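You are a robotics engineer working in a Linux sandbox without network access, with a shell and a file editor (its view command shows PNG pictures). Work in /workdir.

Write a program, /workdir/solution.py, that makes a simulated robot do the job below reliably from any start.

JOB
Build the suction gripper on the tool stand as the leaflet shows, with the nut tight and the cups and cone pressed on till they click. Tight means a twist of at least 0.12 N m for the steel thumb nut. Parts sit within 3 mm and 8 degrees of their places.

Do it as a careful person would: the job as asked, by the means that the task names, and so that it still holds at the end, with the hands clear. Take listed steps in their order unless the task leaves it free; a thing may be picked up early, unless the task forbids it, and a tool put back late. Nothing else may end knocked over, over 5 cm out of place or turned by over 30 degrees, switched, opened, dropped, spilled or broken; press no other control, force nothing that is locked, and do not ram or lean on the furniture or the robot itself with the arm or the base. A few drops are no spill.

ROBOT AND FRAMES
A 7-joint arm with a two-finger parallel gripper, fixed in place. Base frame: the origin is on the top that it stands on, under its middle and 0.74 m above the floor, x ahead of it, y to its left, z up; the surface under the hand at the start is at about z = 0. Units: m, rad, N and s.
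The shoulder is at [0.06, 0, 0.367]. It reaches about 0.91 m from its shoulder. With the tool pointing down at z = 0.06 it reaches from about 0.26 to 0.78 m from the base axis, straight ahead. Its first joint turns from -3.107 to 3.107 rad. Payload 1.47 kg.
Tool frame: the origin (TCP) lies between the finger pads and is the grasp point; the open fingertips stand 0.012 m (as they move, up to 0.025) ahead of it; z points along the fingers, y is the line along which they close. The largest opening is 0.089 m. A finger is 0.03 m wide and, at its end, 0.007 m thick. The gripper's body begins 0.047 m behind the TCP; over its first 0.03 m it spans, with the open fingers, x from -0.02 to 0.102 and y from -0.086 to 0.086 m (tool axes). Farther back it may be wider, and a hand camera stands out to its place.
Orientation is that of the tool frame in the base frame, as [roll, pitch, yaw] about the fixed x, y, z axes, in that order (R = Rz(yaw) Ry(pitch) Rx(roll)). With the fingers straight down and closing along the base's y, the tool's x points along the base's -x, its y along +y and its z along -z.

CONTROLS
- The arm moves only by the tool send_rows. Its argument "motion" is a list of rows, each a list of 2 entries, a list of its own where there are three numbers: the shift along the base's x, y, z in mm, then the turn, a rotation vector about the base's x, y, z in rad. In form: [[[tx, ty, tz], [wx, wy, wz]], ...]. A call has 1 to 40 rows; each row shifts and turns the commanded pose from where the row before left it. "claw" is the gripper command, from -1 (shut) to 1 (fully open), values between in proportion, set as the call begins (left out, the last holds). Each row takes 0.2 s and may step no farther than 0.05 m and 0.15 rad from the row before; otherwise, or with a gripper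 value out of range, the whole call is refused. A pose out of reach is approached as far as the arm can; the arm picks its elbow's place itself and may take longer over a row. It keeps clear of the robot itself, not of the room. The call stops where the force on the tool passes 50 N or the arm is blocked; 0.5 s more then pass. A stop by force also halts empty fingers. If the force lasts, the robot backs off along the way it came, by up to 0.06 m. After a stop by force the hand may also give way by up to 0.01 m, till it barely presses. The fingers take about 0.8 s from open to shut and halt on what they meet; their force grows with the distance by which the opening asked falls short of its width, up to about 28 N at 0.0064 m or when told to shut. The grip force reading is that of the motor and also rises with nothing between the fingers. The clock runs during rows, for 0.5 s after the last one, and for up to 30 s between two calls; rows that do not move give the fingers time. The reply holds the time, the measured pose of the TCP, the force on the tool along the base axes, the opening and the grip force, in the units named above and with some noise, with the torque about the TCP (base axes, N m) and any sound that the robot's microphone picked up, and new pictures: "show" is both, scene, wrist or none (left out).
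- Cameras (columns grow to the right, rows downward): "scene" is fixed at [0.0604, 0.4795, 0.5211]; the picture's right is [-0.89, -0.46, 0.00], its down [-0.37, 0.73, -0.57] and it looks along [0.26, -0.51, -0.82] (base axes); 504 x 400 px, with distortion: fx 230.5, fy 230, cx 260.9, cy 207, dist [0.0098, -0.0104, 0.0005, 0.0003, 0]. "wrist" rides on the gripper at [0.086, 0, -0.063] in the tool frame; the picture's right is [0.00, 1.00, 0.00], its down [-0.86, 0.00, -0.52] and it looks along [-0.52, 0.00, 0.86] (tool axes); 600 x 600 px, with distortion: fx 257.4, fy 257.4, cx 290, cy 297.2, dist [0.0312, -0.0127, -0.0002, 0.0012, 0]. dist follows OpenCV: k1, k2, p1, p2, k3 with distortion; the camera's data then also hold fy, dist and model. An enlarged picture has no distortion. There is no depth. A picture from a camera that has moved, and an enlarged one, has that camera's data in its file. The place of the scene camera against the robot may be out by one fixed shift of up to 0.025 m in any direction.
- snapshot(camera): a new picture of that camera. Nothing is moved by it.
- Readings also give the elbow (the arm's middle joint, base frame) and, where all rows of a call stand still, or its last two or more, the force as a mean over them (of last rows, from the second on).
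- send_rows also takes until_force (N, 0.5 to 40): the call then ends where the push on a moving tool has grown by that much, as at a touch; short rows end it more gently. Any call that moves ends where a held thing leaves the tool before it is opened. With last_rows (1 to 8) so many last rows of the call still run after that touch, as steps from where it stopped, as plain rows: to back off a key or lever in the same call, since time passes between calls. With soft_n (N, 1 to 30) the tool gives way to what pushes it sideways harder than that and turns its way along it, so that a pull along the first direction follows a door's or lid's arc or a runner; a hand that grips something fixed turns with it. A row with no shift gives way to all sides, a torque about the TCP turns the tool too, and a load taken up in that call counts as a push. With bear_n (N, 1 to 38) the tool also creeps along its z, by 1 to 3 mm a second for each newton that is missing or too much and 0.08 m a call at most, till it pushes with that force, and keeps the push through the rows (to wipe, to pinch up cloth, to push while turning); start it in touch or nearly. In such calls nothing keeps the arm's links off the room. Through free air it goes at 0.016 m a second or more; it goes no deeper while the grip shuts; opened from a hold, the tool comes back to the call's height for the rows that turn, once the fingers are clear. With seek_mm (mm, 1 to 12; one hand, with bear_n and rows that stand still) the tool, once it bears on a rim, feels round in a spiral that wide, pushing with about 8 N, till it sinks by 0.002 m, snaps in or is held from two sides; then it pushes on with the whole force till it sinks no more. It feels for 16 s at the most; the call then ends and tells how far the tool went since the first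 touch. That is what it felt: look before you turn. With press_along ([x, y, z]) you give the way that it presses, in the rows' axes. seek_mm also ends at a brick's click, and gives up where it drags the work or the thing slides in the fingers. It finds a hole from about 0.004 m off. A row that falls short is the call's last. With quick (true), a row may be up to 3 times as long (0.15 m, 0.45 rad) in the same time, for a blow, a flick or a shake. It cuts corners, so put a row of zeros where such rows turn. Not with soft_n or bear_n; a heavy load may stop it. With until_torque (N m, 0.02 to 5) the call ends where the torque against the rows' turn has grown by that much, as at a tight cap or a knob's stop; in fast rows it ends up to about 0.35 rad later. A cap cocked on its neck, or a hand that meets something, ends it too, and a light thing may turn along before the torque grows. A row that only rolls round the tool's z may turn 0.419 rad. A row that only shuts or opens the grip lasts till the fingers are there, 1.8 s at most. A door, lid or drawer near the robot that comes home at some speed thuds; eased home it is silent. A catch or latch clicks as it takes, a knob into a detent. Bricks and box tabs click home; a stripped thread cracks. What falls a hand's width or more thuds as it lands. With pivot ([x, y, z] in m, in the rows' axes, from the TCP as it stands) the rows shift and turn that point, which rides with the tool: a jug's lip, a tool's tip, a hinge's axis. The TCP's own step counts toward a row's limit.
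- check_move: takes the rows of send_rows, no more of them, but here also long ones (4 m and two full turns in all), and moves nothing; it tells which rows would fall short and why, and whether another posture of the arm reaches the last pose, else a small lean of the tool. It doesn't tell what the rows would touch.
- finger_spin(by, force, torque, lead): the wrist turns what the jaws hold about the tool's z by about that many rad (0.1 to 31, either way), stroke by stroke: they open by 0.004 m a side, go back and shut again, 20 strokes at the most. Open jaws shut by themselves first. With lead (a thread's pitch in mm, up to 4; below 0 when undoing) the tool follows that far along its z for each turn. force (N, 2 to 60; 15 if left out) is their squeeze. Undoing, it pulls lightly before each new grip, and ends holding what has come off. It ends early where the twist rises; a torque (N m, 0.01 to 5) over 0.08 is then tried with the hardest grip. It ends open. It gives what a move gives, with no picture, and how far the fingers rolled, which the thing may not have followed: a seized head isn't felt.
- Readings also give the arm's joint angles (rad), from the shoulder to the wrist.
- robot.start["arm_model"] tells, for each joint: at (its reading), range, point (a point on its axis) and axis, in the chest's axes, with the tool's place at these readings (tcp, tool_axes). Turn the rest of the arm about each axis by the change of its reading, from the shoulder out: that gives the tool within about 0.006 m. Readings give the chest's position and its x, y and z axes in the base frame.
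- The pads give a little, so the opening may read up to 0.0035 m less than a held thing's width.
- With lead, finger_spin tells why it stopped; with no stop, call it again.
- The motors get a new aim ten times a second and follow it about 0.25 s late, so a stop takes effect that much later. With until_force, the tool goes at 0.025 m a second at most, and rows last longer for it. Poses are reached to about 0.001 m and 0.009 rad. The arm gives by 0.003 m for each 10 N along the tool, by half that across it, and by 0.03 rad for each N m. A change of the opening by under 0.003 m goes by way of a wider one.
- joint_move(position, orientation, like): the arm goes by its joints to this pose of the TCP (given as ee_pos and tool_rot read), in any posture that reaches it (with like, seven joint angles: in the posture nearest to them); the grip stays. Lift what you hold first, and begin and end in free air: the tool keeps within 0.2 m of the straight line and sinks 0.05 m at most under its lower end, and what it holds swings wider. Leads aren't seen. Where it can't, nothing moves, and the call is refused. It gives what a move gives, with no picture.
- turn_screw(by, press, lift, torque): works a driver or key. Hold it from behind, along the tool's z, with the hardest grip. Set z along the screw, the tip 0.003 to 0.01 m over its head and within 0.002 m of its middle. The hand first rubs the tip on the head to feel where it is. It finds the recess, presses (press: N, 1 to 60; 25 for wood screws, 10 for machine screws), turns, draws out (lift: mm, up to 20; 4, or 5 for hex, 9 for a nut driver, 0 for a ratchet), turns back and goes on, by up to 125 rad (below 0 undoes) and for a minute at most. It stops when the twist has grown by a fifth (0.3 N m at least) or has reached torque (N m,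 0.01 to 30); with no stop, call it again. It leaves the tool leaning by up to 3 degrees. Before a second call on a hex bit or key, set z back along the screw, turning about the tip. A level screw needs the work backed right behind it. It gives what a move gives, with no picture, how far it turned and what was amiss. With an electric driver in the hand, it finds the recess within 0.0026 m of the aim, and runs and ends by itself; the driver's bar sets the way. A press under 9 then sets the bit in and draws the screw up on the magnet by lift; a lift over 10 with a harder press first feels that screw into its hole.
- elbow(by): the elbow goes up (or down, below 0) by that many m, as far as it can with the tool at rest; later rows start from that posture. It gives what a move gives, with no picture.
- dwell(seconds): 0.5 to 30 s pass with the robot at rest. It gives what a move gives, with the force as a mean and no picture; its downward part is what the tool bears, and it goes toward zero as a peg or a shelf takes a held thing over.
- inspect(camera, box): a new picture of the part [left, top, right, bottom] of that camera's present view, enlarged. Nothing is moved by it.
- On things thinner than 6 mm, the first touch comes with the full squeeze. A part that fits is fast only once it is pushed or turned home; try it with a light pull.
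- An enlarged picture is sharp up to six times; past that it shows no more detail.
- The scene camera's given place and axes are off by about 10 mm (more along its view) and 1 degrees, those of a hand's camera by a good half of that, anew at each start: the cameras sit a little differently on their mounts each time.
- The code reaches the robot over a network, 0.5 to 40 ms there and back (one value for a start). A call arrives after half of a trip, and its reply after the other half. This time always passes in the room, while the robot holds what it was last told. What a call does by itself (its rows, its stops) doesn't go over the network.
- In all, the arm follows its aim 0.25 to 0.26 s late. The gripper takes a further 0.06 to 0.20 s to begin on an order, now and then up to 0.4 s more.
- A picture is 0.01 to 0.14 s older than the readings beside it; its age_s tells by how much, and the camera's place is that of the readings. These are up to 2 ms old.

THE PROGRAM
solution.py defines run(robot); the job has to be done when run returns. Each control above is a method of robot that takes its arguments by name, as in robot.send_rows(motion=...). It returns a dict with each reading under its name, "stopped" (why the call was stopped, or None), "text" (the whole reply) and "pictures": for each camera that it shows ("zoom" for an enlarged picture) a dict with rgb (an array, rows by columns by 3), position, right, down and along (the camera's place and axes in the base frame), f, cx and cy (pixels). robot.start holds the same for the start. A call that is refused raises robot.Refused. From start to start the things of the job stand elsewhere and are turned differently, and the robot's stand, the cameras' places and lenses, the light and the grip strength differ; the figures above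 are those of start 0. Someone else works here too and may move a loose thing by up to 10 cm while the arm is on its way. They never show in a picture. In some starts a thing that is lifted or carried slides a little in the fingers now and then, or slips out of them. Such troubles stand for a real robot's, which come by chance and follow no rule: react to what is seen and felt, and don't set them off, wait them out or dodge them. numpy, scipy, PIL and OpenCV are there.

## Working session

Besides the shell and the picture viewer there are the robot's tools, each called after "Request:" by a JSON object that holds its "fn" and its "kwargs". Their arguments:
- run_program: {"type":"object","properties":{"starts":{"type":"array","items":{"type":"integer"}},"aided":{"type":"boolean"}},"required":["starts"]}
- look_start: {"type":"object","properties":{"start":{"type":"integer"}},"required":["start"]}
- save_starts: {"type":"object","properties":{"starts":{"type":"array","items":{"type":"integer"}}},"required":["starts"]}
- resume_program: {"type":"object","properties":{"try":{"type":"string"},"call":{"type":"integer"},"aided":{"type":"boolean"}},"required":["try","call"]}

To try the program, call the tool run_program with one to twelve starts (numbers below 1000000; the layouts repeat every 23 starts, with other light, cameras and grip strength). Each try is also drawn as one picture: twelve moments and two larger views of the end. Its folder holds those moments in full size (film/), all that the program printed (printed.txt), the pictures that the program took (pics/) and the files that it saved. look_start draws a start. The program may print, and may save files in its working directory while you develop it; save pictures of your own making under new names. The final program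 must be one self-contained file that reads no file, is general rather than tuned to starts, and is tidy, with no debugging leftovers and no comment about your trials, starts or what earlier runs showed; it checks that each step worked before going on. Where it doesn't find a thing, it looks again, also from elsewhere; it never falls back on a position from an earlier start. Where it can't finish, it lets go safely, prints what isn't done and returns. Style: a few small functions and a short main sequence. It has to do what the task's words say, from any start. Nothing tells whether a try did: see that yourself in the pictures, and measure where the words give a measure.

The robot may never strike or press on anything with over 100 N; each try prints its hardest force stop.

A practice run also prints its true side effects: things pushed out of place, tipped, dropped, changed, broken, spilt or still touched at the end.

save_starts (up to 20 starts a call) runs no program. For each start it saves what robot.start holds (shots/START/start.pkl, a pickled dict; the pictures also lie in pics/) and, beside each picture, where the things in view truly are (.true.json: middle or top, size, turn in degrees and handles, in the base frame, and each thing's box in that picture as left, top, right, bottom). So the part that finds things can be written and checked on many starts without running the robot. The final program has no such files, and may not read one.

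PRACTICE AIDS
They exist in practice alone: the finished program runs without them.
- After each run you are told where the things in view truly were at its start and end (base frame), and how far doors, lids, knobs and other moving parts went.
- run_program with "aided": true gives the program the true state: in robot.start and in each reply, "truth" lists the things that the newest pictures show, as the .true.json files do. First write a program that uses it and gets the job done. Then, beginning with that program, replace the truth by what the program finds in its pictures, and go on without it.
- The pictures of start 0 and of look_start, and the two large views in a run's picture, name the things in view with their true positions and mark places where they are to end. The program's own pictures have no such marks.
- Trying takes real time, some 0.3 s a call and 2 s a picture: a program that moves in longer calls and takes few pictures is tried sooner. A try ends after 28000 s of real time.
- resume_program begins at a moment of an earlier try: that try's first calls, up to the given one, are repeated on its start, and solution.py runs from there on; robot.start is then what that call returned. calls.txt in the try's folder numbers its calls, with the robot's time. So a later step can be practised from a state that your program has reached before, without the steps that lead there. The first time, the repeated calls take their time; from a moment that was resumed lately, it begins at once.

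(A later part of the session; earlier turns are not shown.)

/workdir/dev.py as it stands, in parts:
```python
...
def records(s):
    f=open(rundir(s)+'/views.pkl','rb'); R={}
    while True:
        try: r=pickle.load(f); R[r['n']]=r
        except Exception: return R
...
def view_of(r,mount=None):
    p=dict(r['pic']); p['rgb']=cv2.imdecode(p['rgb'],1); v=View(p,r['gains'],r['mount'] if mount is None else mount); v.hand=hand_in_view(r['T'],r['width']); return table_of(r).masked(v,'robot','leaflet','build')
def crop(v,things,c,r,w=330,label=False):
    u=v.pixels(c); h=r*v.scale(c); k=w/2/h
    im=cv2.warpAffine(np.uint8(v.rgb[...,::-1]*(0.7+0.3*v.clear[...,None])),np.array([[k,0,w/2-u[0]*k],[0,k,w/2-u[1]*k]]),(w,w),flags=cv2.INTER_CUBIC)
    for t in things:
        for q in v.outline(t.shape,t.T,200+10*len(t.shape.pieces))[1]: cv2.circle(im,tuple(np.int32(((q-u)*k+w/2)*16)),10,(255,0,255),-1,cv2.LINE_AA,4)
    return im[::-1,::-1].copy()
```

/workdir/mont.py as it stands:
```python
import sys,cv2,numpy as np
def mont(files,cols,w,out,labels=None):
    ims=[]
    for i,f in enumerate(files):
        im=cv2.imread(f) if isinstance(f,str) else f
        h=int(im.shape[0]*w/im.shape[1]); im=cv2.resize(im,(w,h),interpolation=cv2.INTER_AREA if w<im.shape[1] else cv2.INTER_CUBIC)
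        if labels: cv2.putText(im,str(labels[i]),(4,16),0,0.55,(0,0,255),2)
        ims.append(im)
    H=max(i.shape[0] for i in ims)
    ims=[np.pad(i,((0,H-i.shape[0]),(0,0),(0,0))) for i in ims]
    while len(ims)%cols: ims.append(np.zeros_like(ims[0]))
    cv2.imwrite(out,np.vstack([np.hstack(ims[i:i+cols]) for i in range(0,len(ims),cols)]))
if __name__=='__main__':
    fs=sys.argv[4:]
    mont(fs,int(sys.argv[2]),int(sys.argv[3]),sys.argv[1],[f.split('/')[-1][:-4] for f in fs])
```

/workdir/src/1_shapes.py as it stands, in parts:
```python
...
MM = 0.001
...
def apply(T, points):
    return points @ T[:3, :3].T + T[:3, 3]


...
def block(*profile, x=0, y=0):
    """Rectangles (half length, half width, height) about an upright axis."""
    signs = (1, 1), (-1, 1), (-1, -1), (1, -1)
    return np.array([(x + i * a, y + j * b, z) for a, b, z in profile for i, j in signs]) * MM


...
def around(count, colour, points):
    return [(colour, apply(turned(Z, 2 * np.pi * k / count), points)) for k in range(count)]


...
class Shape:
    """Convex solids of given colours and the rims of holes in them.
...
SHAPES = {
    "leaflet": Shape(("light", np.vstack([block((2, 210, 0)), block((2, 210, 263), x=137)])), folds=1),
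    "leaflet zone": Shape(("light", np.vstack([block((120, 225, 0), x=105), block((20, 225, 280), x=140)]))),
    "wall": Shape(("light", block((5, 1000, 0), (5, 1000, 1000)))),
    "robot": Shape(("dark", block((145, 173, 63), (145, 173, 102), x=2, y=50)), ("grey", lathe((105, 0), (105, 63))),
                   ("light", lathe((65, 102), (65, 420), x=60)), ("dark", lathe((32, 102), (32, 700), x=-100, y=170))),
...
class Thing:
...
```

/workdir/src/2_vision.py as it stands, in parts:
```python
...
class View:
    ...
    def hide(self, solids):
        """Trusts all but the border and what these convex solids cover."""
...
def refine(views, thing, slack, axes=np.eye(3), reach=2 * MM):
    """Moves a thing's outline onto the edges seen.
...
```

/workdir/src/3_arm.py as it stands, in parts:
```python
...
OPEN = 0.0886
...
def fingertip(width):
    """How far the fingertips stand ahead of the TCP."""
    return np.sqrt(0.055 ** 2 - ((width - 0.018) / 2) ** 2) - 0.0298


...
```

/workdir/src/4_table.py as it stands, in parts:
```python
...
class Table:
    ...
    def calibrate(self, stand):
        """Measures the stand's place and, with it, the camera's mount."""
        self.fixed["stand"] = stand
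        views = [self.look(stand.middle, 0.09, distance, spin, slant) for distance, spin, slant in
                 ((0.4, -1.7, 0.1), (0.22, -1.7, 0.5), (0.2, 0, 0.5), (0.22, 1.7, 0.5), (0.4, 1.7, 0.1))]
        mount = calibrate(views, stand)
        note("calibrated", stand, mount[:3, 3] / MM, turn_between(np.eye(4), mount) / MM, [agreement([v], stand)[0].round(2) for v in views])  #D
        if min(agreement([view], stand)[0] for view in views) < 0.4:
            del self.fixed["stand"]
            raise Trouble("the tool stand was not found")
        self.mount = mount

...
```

View /workdir/view/a.png

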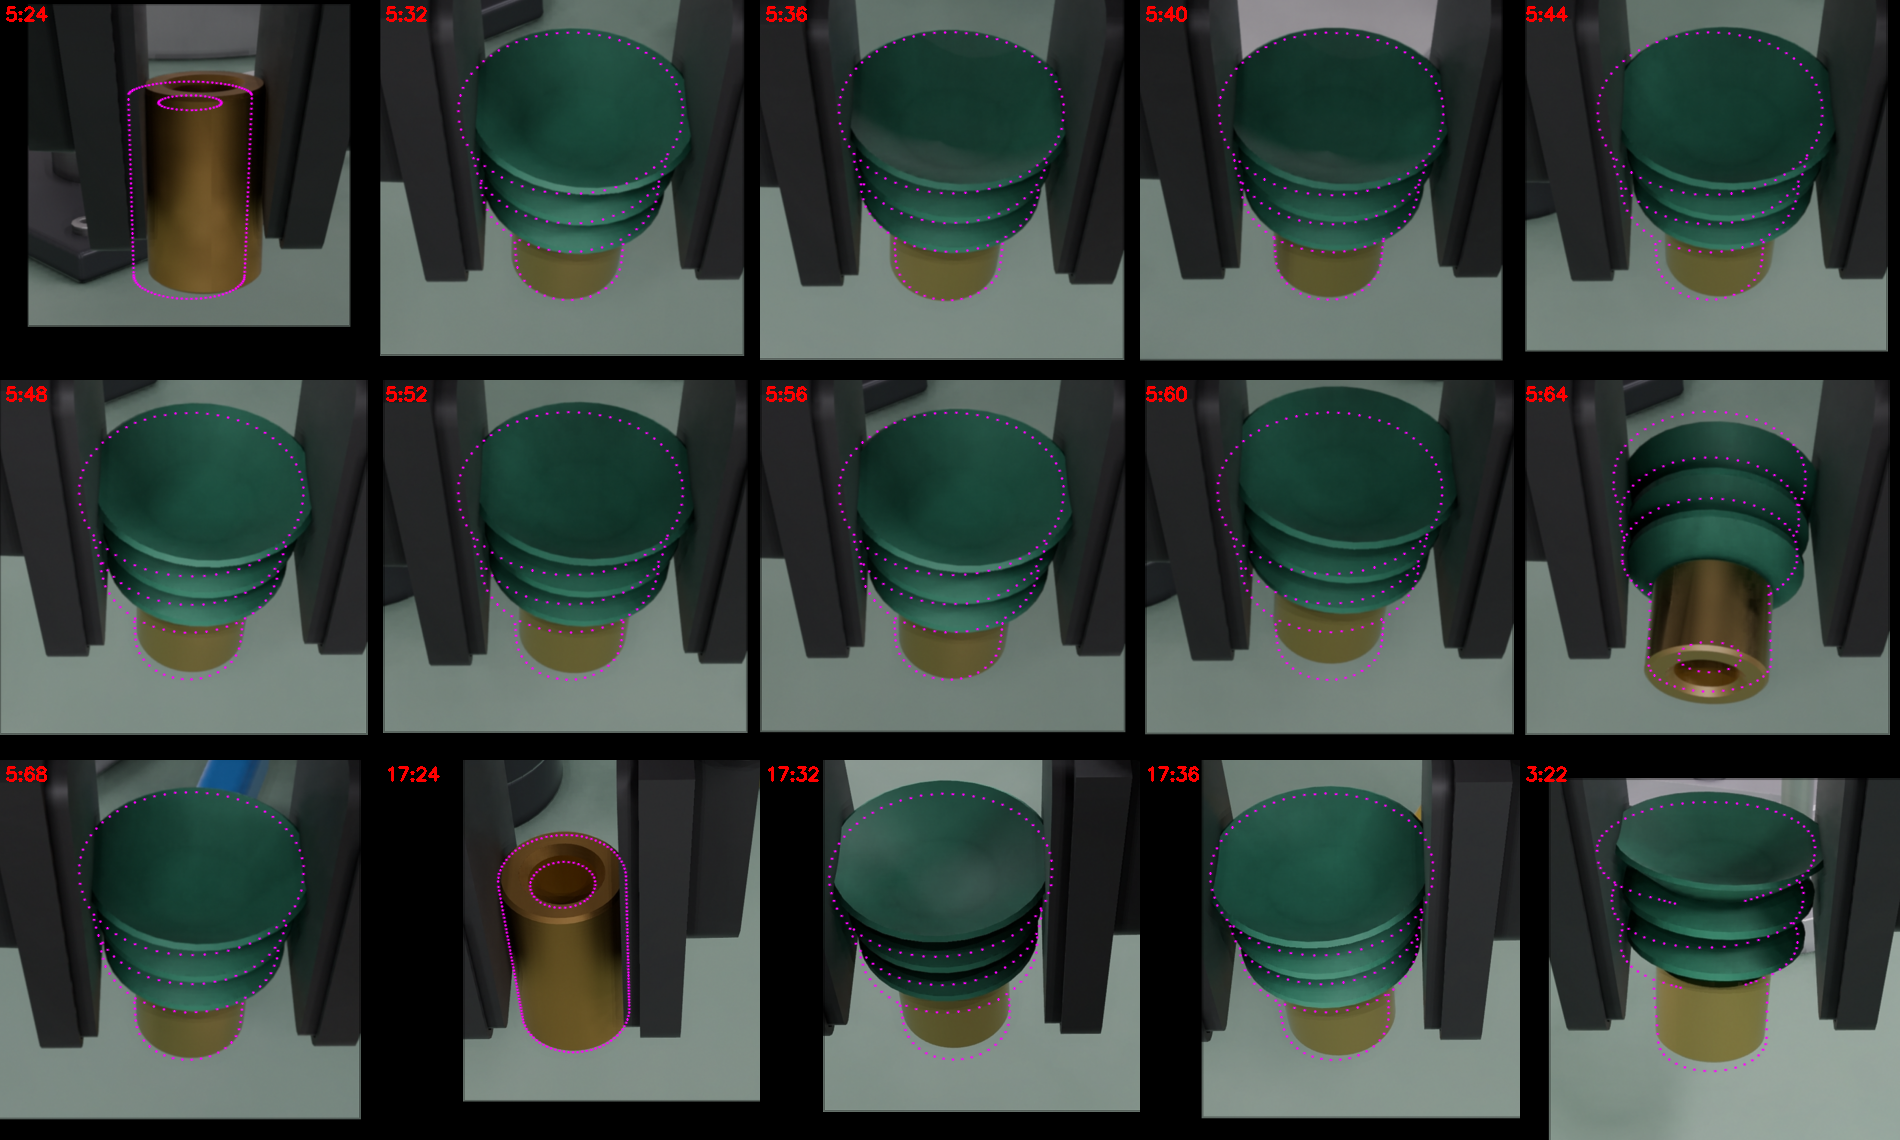

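```bash
cd /workdir && grep -A9 "pic 57 " runs/016_start5/log.txt | cut -c1-260; python3 - <<'E'
import json
t=json.load(open('/workdir/shots/3/pics/000_wrist.true.json')) if 0 else None
import glob
seen={}
for f in glob.glob('/workdir/shots/*/pics/*.true.json'):
    d=json.load(open(f)); d=d if isinstance(d,list) else d.get('things',d)
    for t in d:
        if t.get('tilt',0)==0: seen.setdefault(t['name'],t)
for t in seen.values(): print(t)
E
cat > t1.py <<'E'
from dev import *
R=records(3); r=R[2]; v=view_of(r,R[30]['mount']); v.hide([])
def fingers(w):
    a,tip=w/2/MM,fingertip(w)/MM
    return Shape(*[("dark",block((15,3.5,tip-37),(15,3.5,tip),y=s*(a+3.5))) for s in (-1,1)])
SHAPES['f']=fingers(OPEN); f=Thing('f',r['T'])
ims=[crop(v,[f],f.middle,.08,900)]
for k in (19,20,21,27):
    r=R[k]; v=view_of(r); v.hide([]); SHAPES['f']=fingers(r['width']); f=Thing('f',r['T']); ims.append(crop(v,[f],f.middle,.06,900))
mont([ims[0],ims[3]],2,900,'view/a.png')
E
python3 t1.py
```

```text
   [pic 57 t=492 real=374 q=[-0.0, 0.2, 0.3, 2.3, -0.2, 0.6, -0.7]]
   [pic 58 t=496 real=376 q=[0.2, 0.2, 0.0, 2.3, -0.0, 0.6, 0.9]]
  study [0.48   0.1    0.0151] [cup(480.3 100.1 15.3 y7.3 l0.5 s0.68)]
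     -> [cup(480.1 100.0 14.9 y8.2 l0.0 s0.67)]
   [pic 59 t=500 real=379 q=[0.1, 0.3, 0.2, 2.4, -0.1, 0.4, 0.0]]
  grip cup(480.1 100.0 14.9 y8.2 l0.0 s0.67) cup(480.2 100.2 14.9 y8.2 l0.0 s0.66) [ 0.2337  0.4319  0.0372 -0.      0.      0.0832] [0. 0. 1.] [-0.      0.      0.0224] ([0.48, 0.099, 0.015], -60.0, 0)
   [pic 60 t=513 real=387 q=[-0.1, 0.5, 0.0, 2.1, -0.0, 0.5, 0.0]]
    held cup(559.3 -59.3 63.3 y-17.0 l0.1 s0.00) cup(556.7 -58.4 63.3 y-16.9 l0.1 s0.29) cup(554.2 -57.2 65.4 y-18.7 l32.0 s0.45) SLID ([0.559, -0.06, 0.066], -85.0, 5)
  put down cup(560.0 -60.0 15.1 y-16.9 l0.0 s0.00) [-0.1223  0.497   0.0349  0.001   0.5559  0.0027] 0.0004
CLEAR [cup(270.0 -78.9 14.3 y-1.7 l179.6 s0.70)]
{'name': 'wrist adapter', 'centre': [0.573, -0.138, 0.036], 'size': [0.05, 0.05, 0.071], 'yaw': 162.0, 'tilt': 0, 'foot_top_z': [0.0, 0.071], 'box': [201, 274, 235, 314]}
{'name': 'gripper cross', 'centre': [0.408, -0.214, 0.025], 'size': [0.18, 0.18, 0.05], 'yaw': 36.0, 'tilt': 0, 'foot_top_z': [0.0, 0.05], 'box': [52, 104, 197, 241]}
{'name': 'vacuum manifold', 'centre': [0.675, -0.093, 0.007], 'size': [0.056, 0.056, 0.013], 'yaw': -79.0, 'tilt': 0, 'foot_top_z': [0.0, 0.013], 'box': [235, 324, 267, 353]}
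{'name': 'filter sleeve', 'centre': [0.338, 0.295, 0.013], 'size': [0.016, 0.016, 0.026], 'yaw': -43.0, 'tilt': 0, 'foot_top_z': [0.0, 0.026], 'box': [557, 98, 593, 119]}
{'name': 'air bridge', 'centre': [0.448, -0.006, 0.014], 'size': [0.042, 0.012, 0.027], 'yaw': 162.0, 'tilt': 0, 'foot_top_z': [0.0, 0.027], 'box': [294, 195, 312, 229]}
{'name': 'steel thumb nut', 'centre': [0.567, 0.011, 0.007], 'size': [0.024, 0.024, 0.014], 'yaw': 8.0, 'tilt': 0, 'foot_top_z': [0.0, 0.014], 'box': [303, 280, 319, 295]}
{'name': 'centring cone', 'centre': [0.635, -0.29, 0.014], 'size': [0.016, 0.016, 0.027], 'yaw': -137.0, 'tilt': 0, 'foot_top_z': [0.0, 0.027], 'box': [128, 315, 143, 329]}
{'name': 'suction cup', 'centre': [0.25, 0.014, 0.015], 'size': [0.027, 0.027, 0.029], 'yaw': 118.0, 'tilt': 0, 'foot_top_z': [0.0, 0.029], 'box': [316, -25, 348, 11]}
{'name': 'slotted rest', 'centre': [0.365, -0.023, 0.009], 'size': [0.172, 0.05, 0.017], 'yaw': 90.0, 'tilt': 0, 'foot_top_z': [0.0, 0.017], 'box': [255, 101, 397, 150]}
{'name': 'cup board', 'centre': [0.197, 0.02, 0.009], 'size': [0.214, 0.096, 0.018], 'yaw': 91.0, 'tilt': 0, 'foot_top_z': [0.0, 0.018], 'box': [271, -24, 478, -6]}
```

View /workdir/view/a.png

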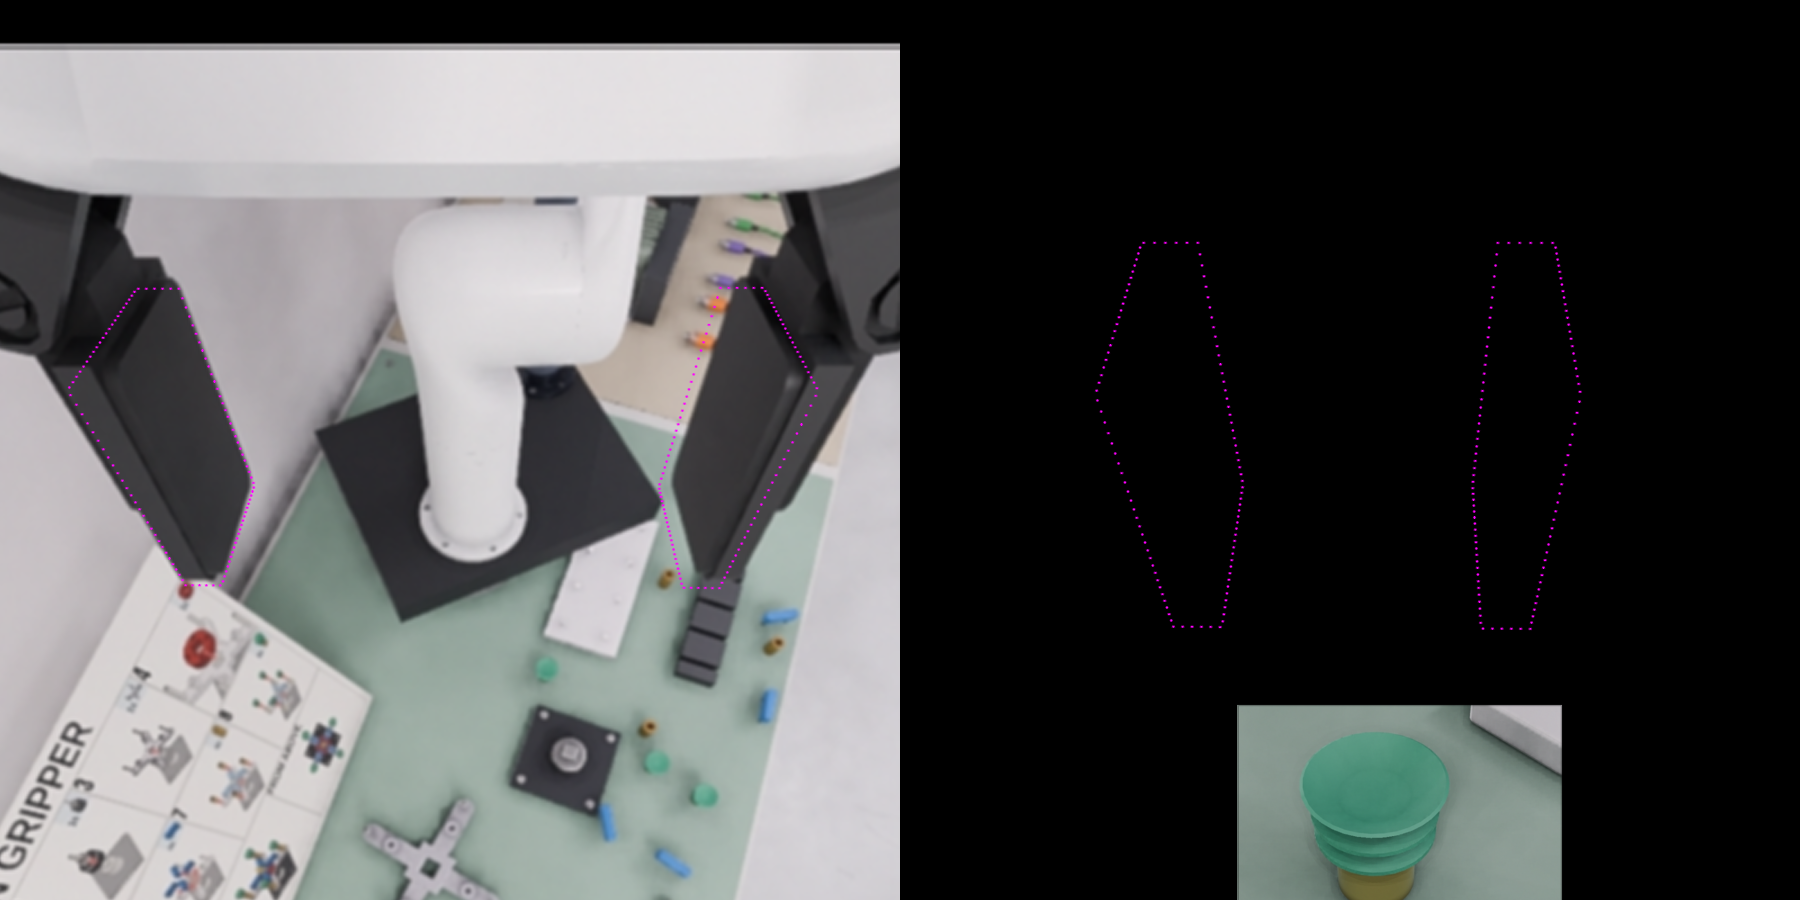

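```bash
cd /workdir && cat > t1.py <<'E'
from dev import *
import re
from scipy.optimize import least_squares
def fingers(p):
    a,b,hx,tip=p
    return Shape(*around(2,"dark",block((hx,(b-a)/2,tip-30),(hx,(b-a)/2,tip),y=(a+b)/2)))
data=[]
for s in (3,1,5,17):
    L=open(f'runs/016_start{s}/log.txt').read()
    n=int(re.findall(r'\[pic (\d+)',L[:L.index('calibrated')])[-1])
    R=records(s)
    stand=Thing('stand',R[n+1]['fixed']['stand']); mount=R[n+1]['mount']
    lens=inv(R[1]['T'])@view_of(R[1]).given
    def V(k,m):
        v=view_of(R[k],m); v.given=R[k]['T']@lens; return v
    mount=calibrate([V(k,mount) for k in range(n-4,n+1)],stand)
    for k in (1,2):
        v=V(k,mount); v.hide([apply(R[k]['T'],block((15,80,-15),(15,80,-40)))]); data.append((v,R[k]['T']))
p=np.array([45.3,52,14.5,11.5])
def sc(p):
    SHAPES['f']=fingers(p); F=[refine([v],Thing('f',T),(1,2,1,0,0,1),T[:3,:3]) for v,T in data]
    return np.mean([f.score for f in F]),F
best=sc(p)[0]
for d in (.5,.25,.12):
  for _ in range(2):
    for i in range(3):
        for sg in (1,-1):
            q=p.copy(); q[i]+=sg*d; c=sc(q)[0]
            if c>best: best,p=c,q
  print(p,best)
F=sc(p)[1]
for f,(v,T) in zip(F,data): print(((inv(T)@f.T)[:3,3]/MM).round(2),round(np.degrees((inv(T)@f.T)[1,0]),2),round(f.score,2))
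mont([crop(v,[f],f.middle,.07,900) for f,(v,T) in zip(F,data)][1:5:2],2,900,'view/a.png')
E
python3 t1.py
```

```text
[44.8 52.5 14.  11.5] 0.628847076752266
[44.8  52.5  14.25 11.5 ] 0.6295749242422273
[44.92 52.74 14.25 11.5 ] 0.6325237505687633
[ 0.61 -0.48 -1.48] -0.48 0.63
[ 0.63 -0.46 -1.53] -0.51 0.65
[ 0.91  0.48 -1.33] 0.59 0.59
[ 0.95  0.53 -1.25] 0.57 0.55
[ 1.88  0.46 -1.87] 0.31 0.66
[ 1.87  0.44 -1.9 ] 0.3 0.66
[ 0.65  0.57 -0.91] 0.51 0.65
[ 0.69  0.55 -0.96] 0.51 0.67
```

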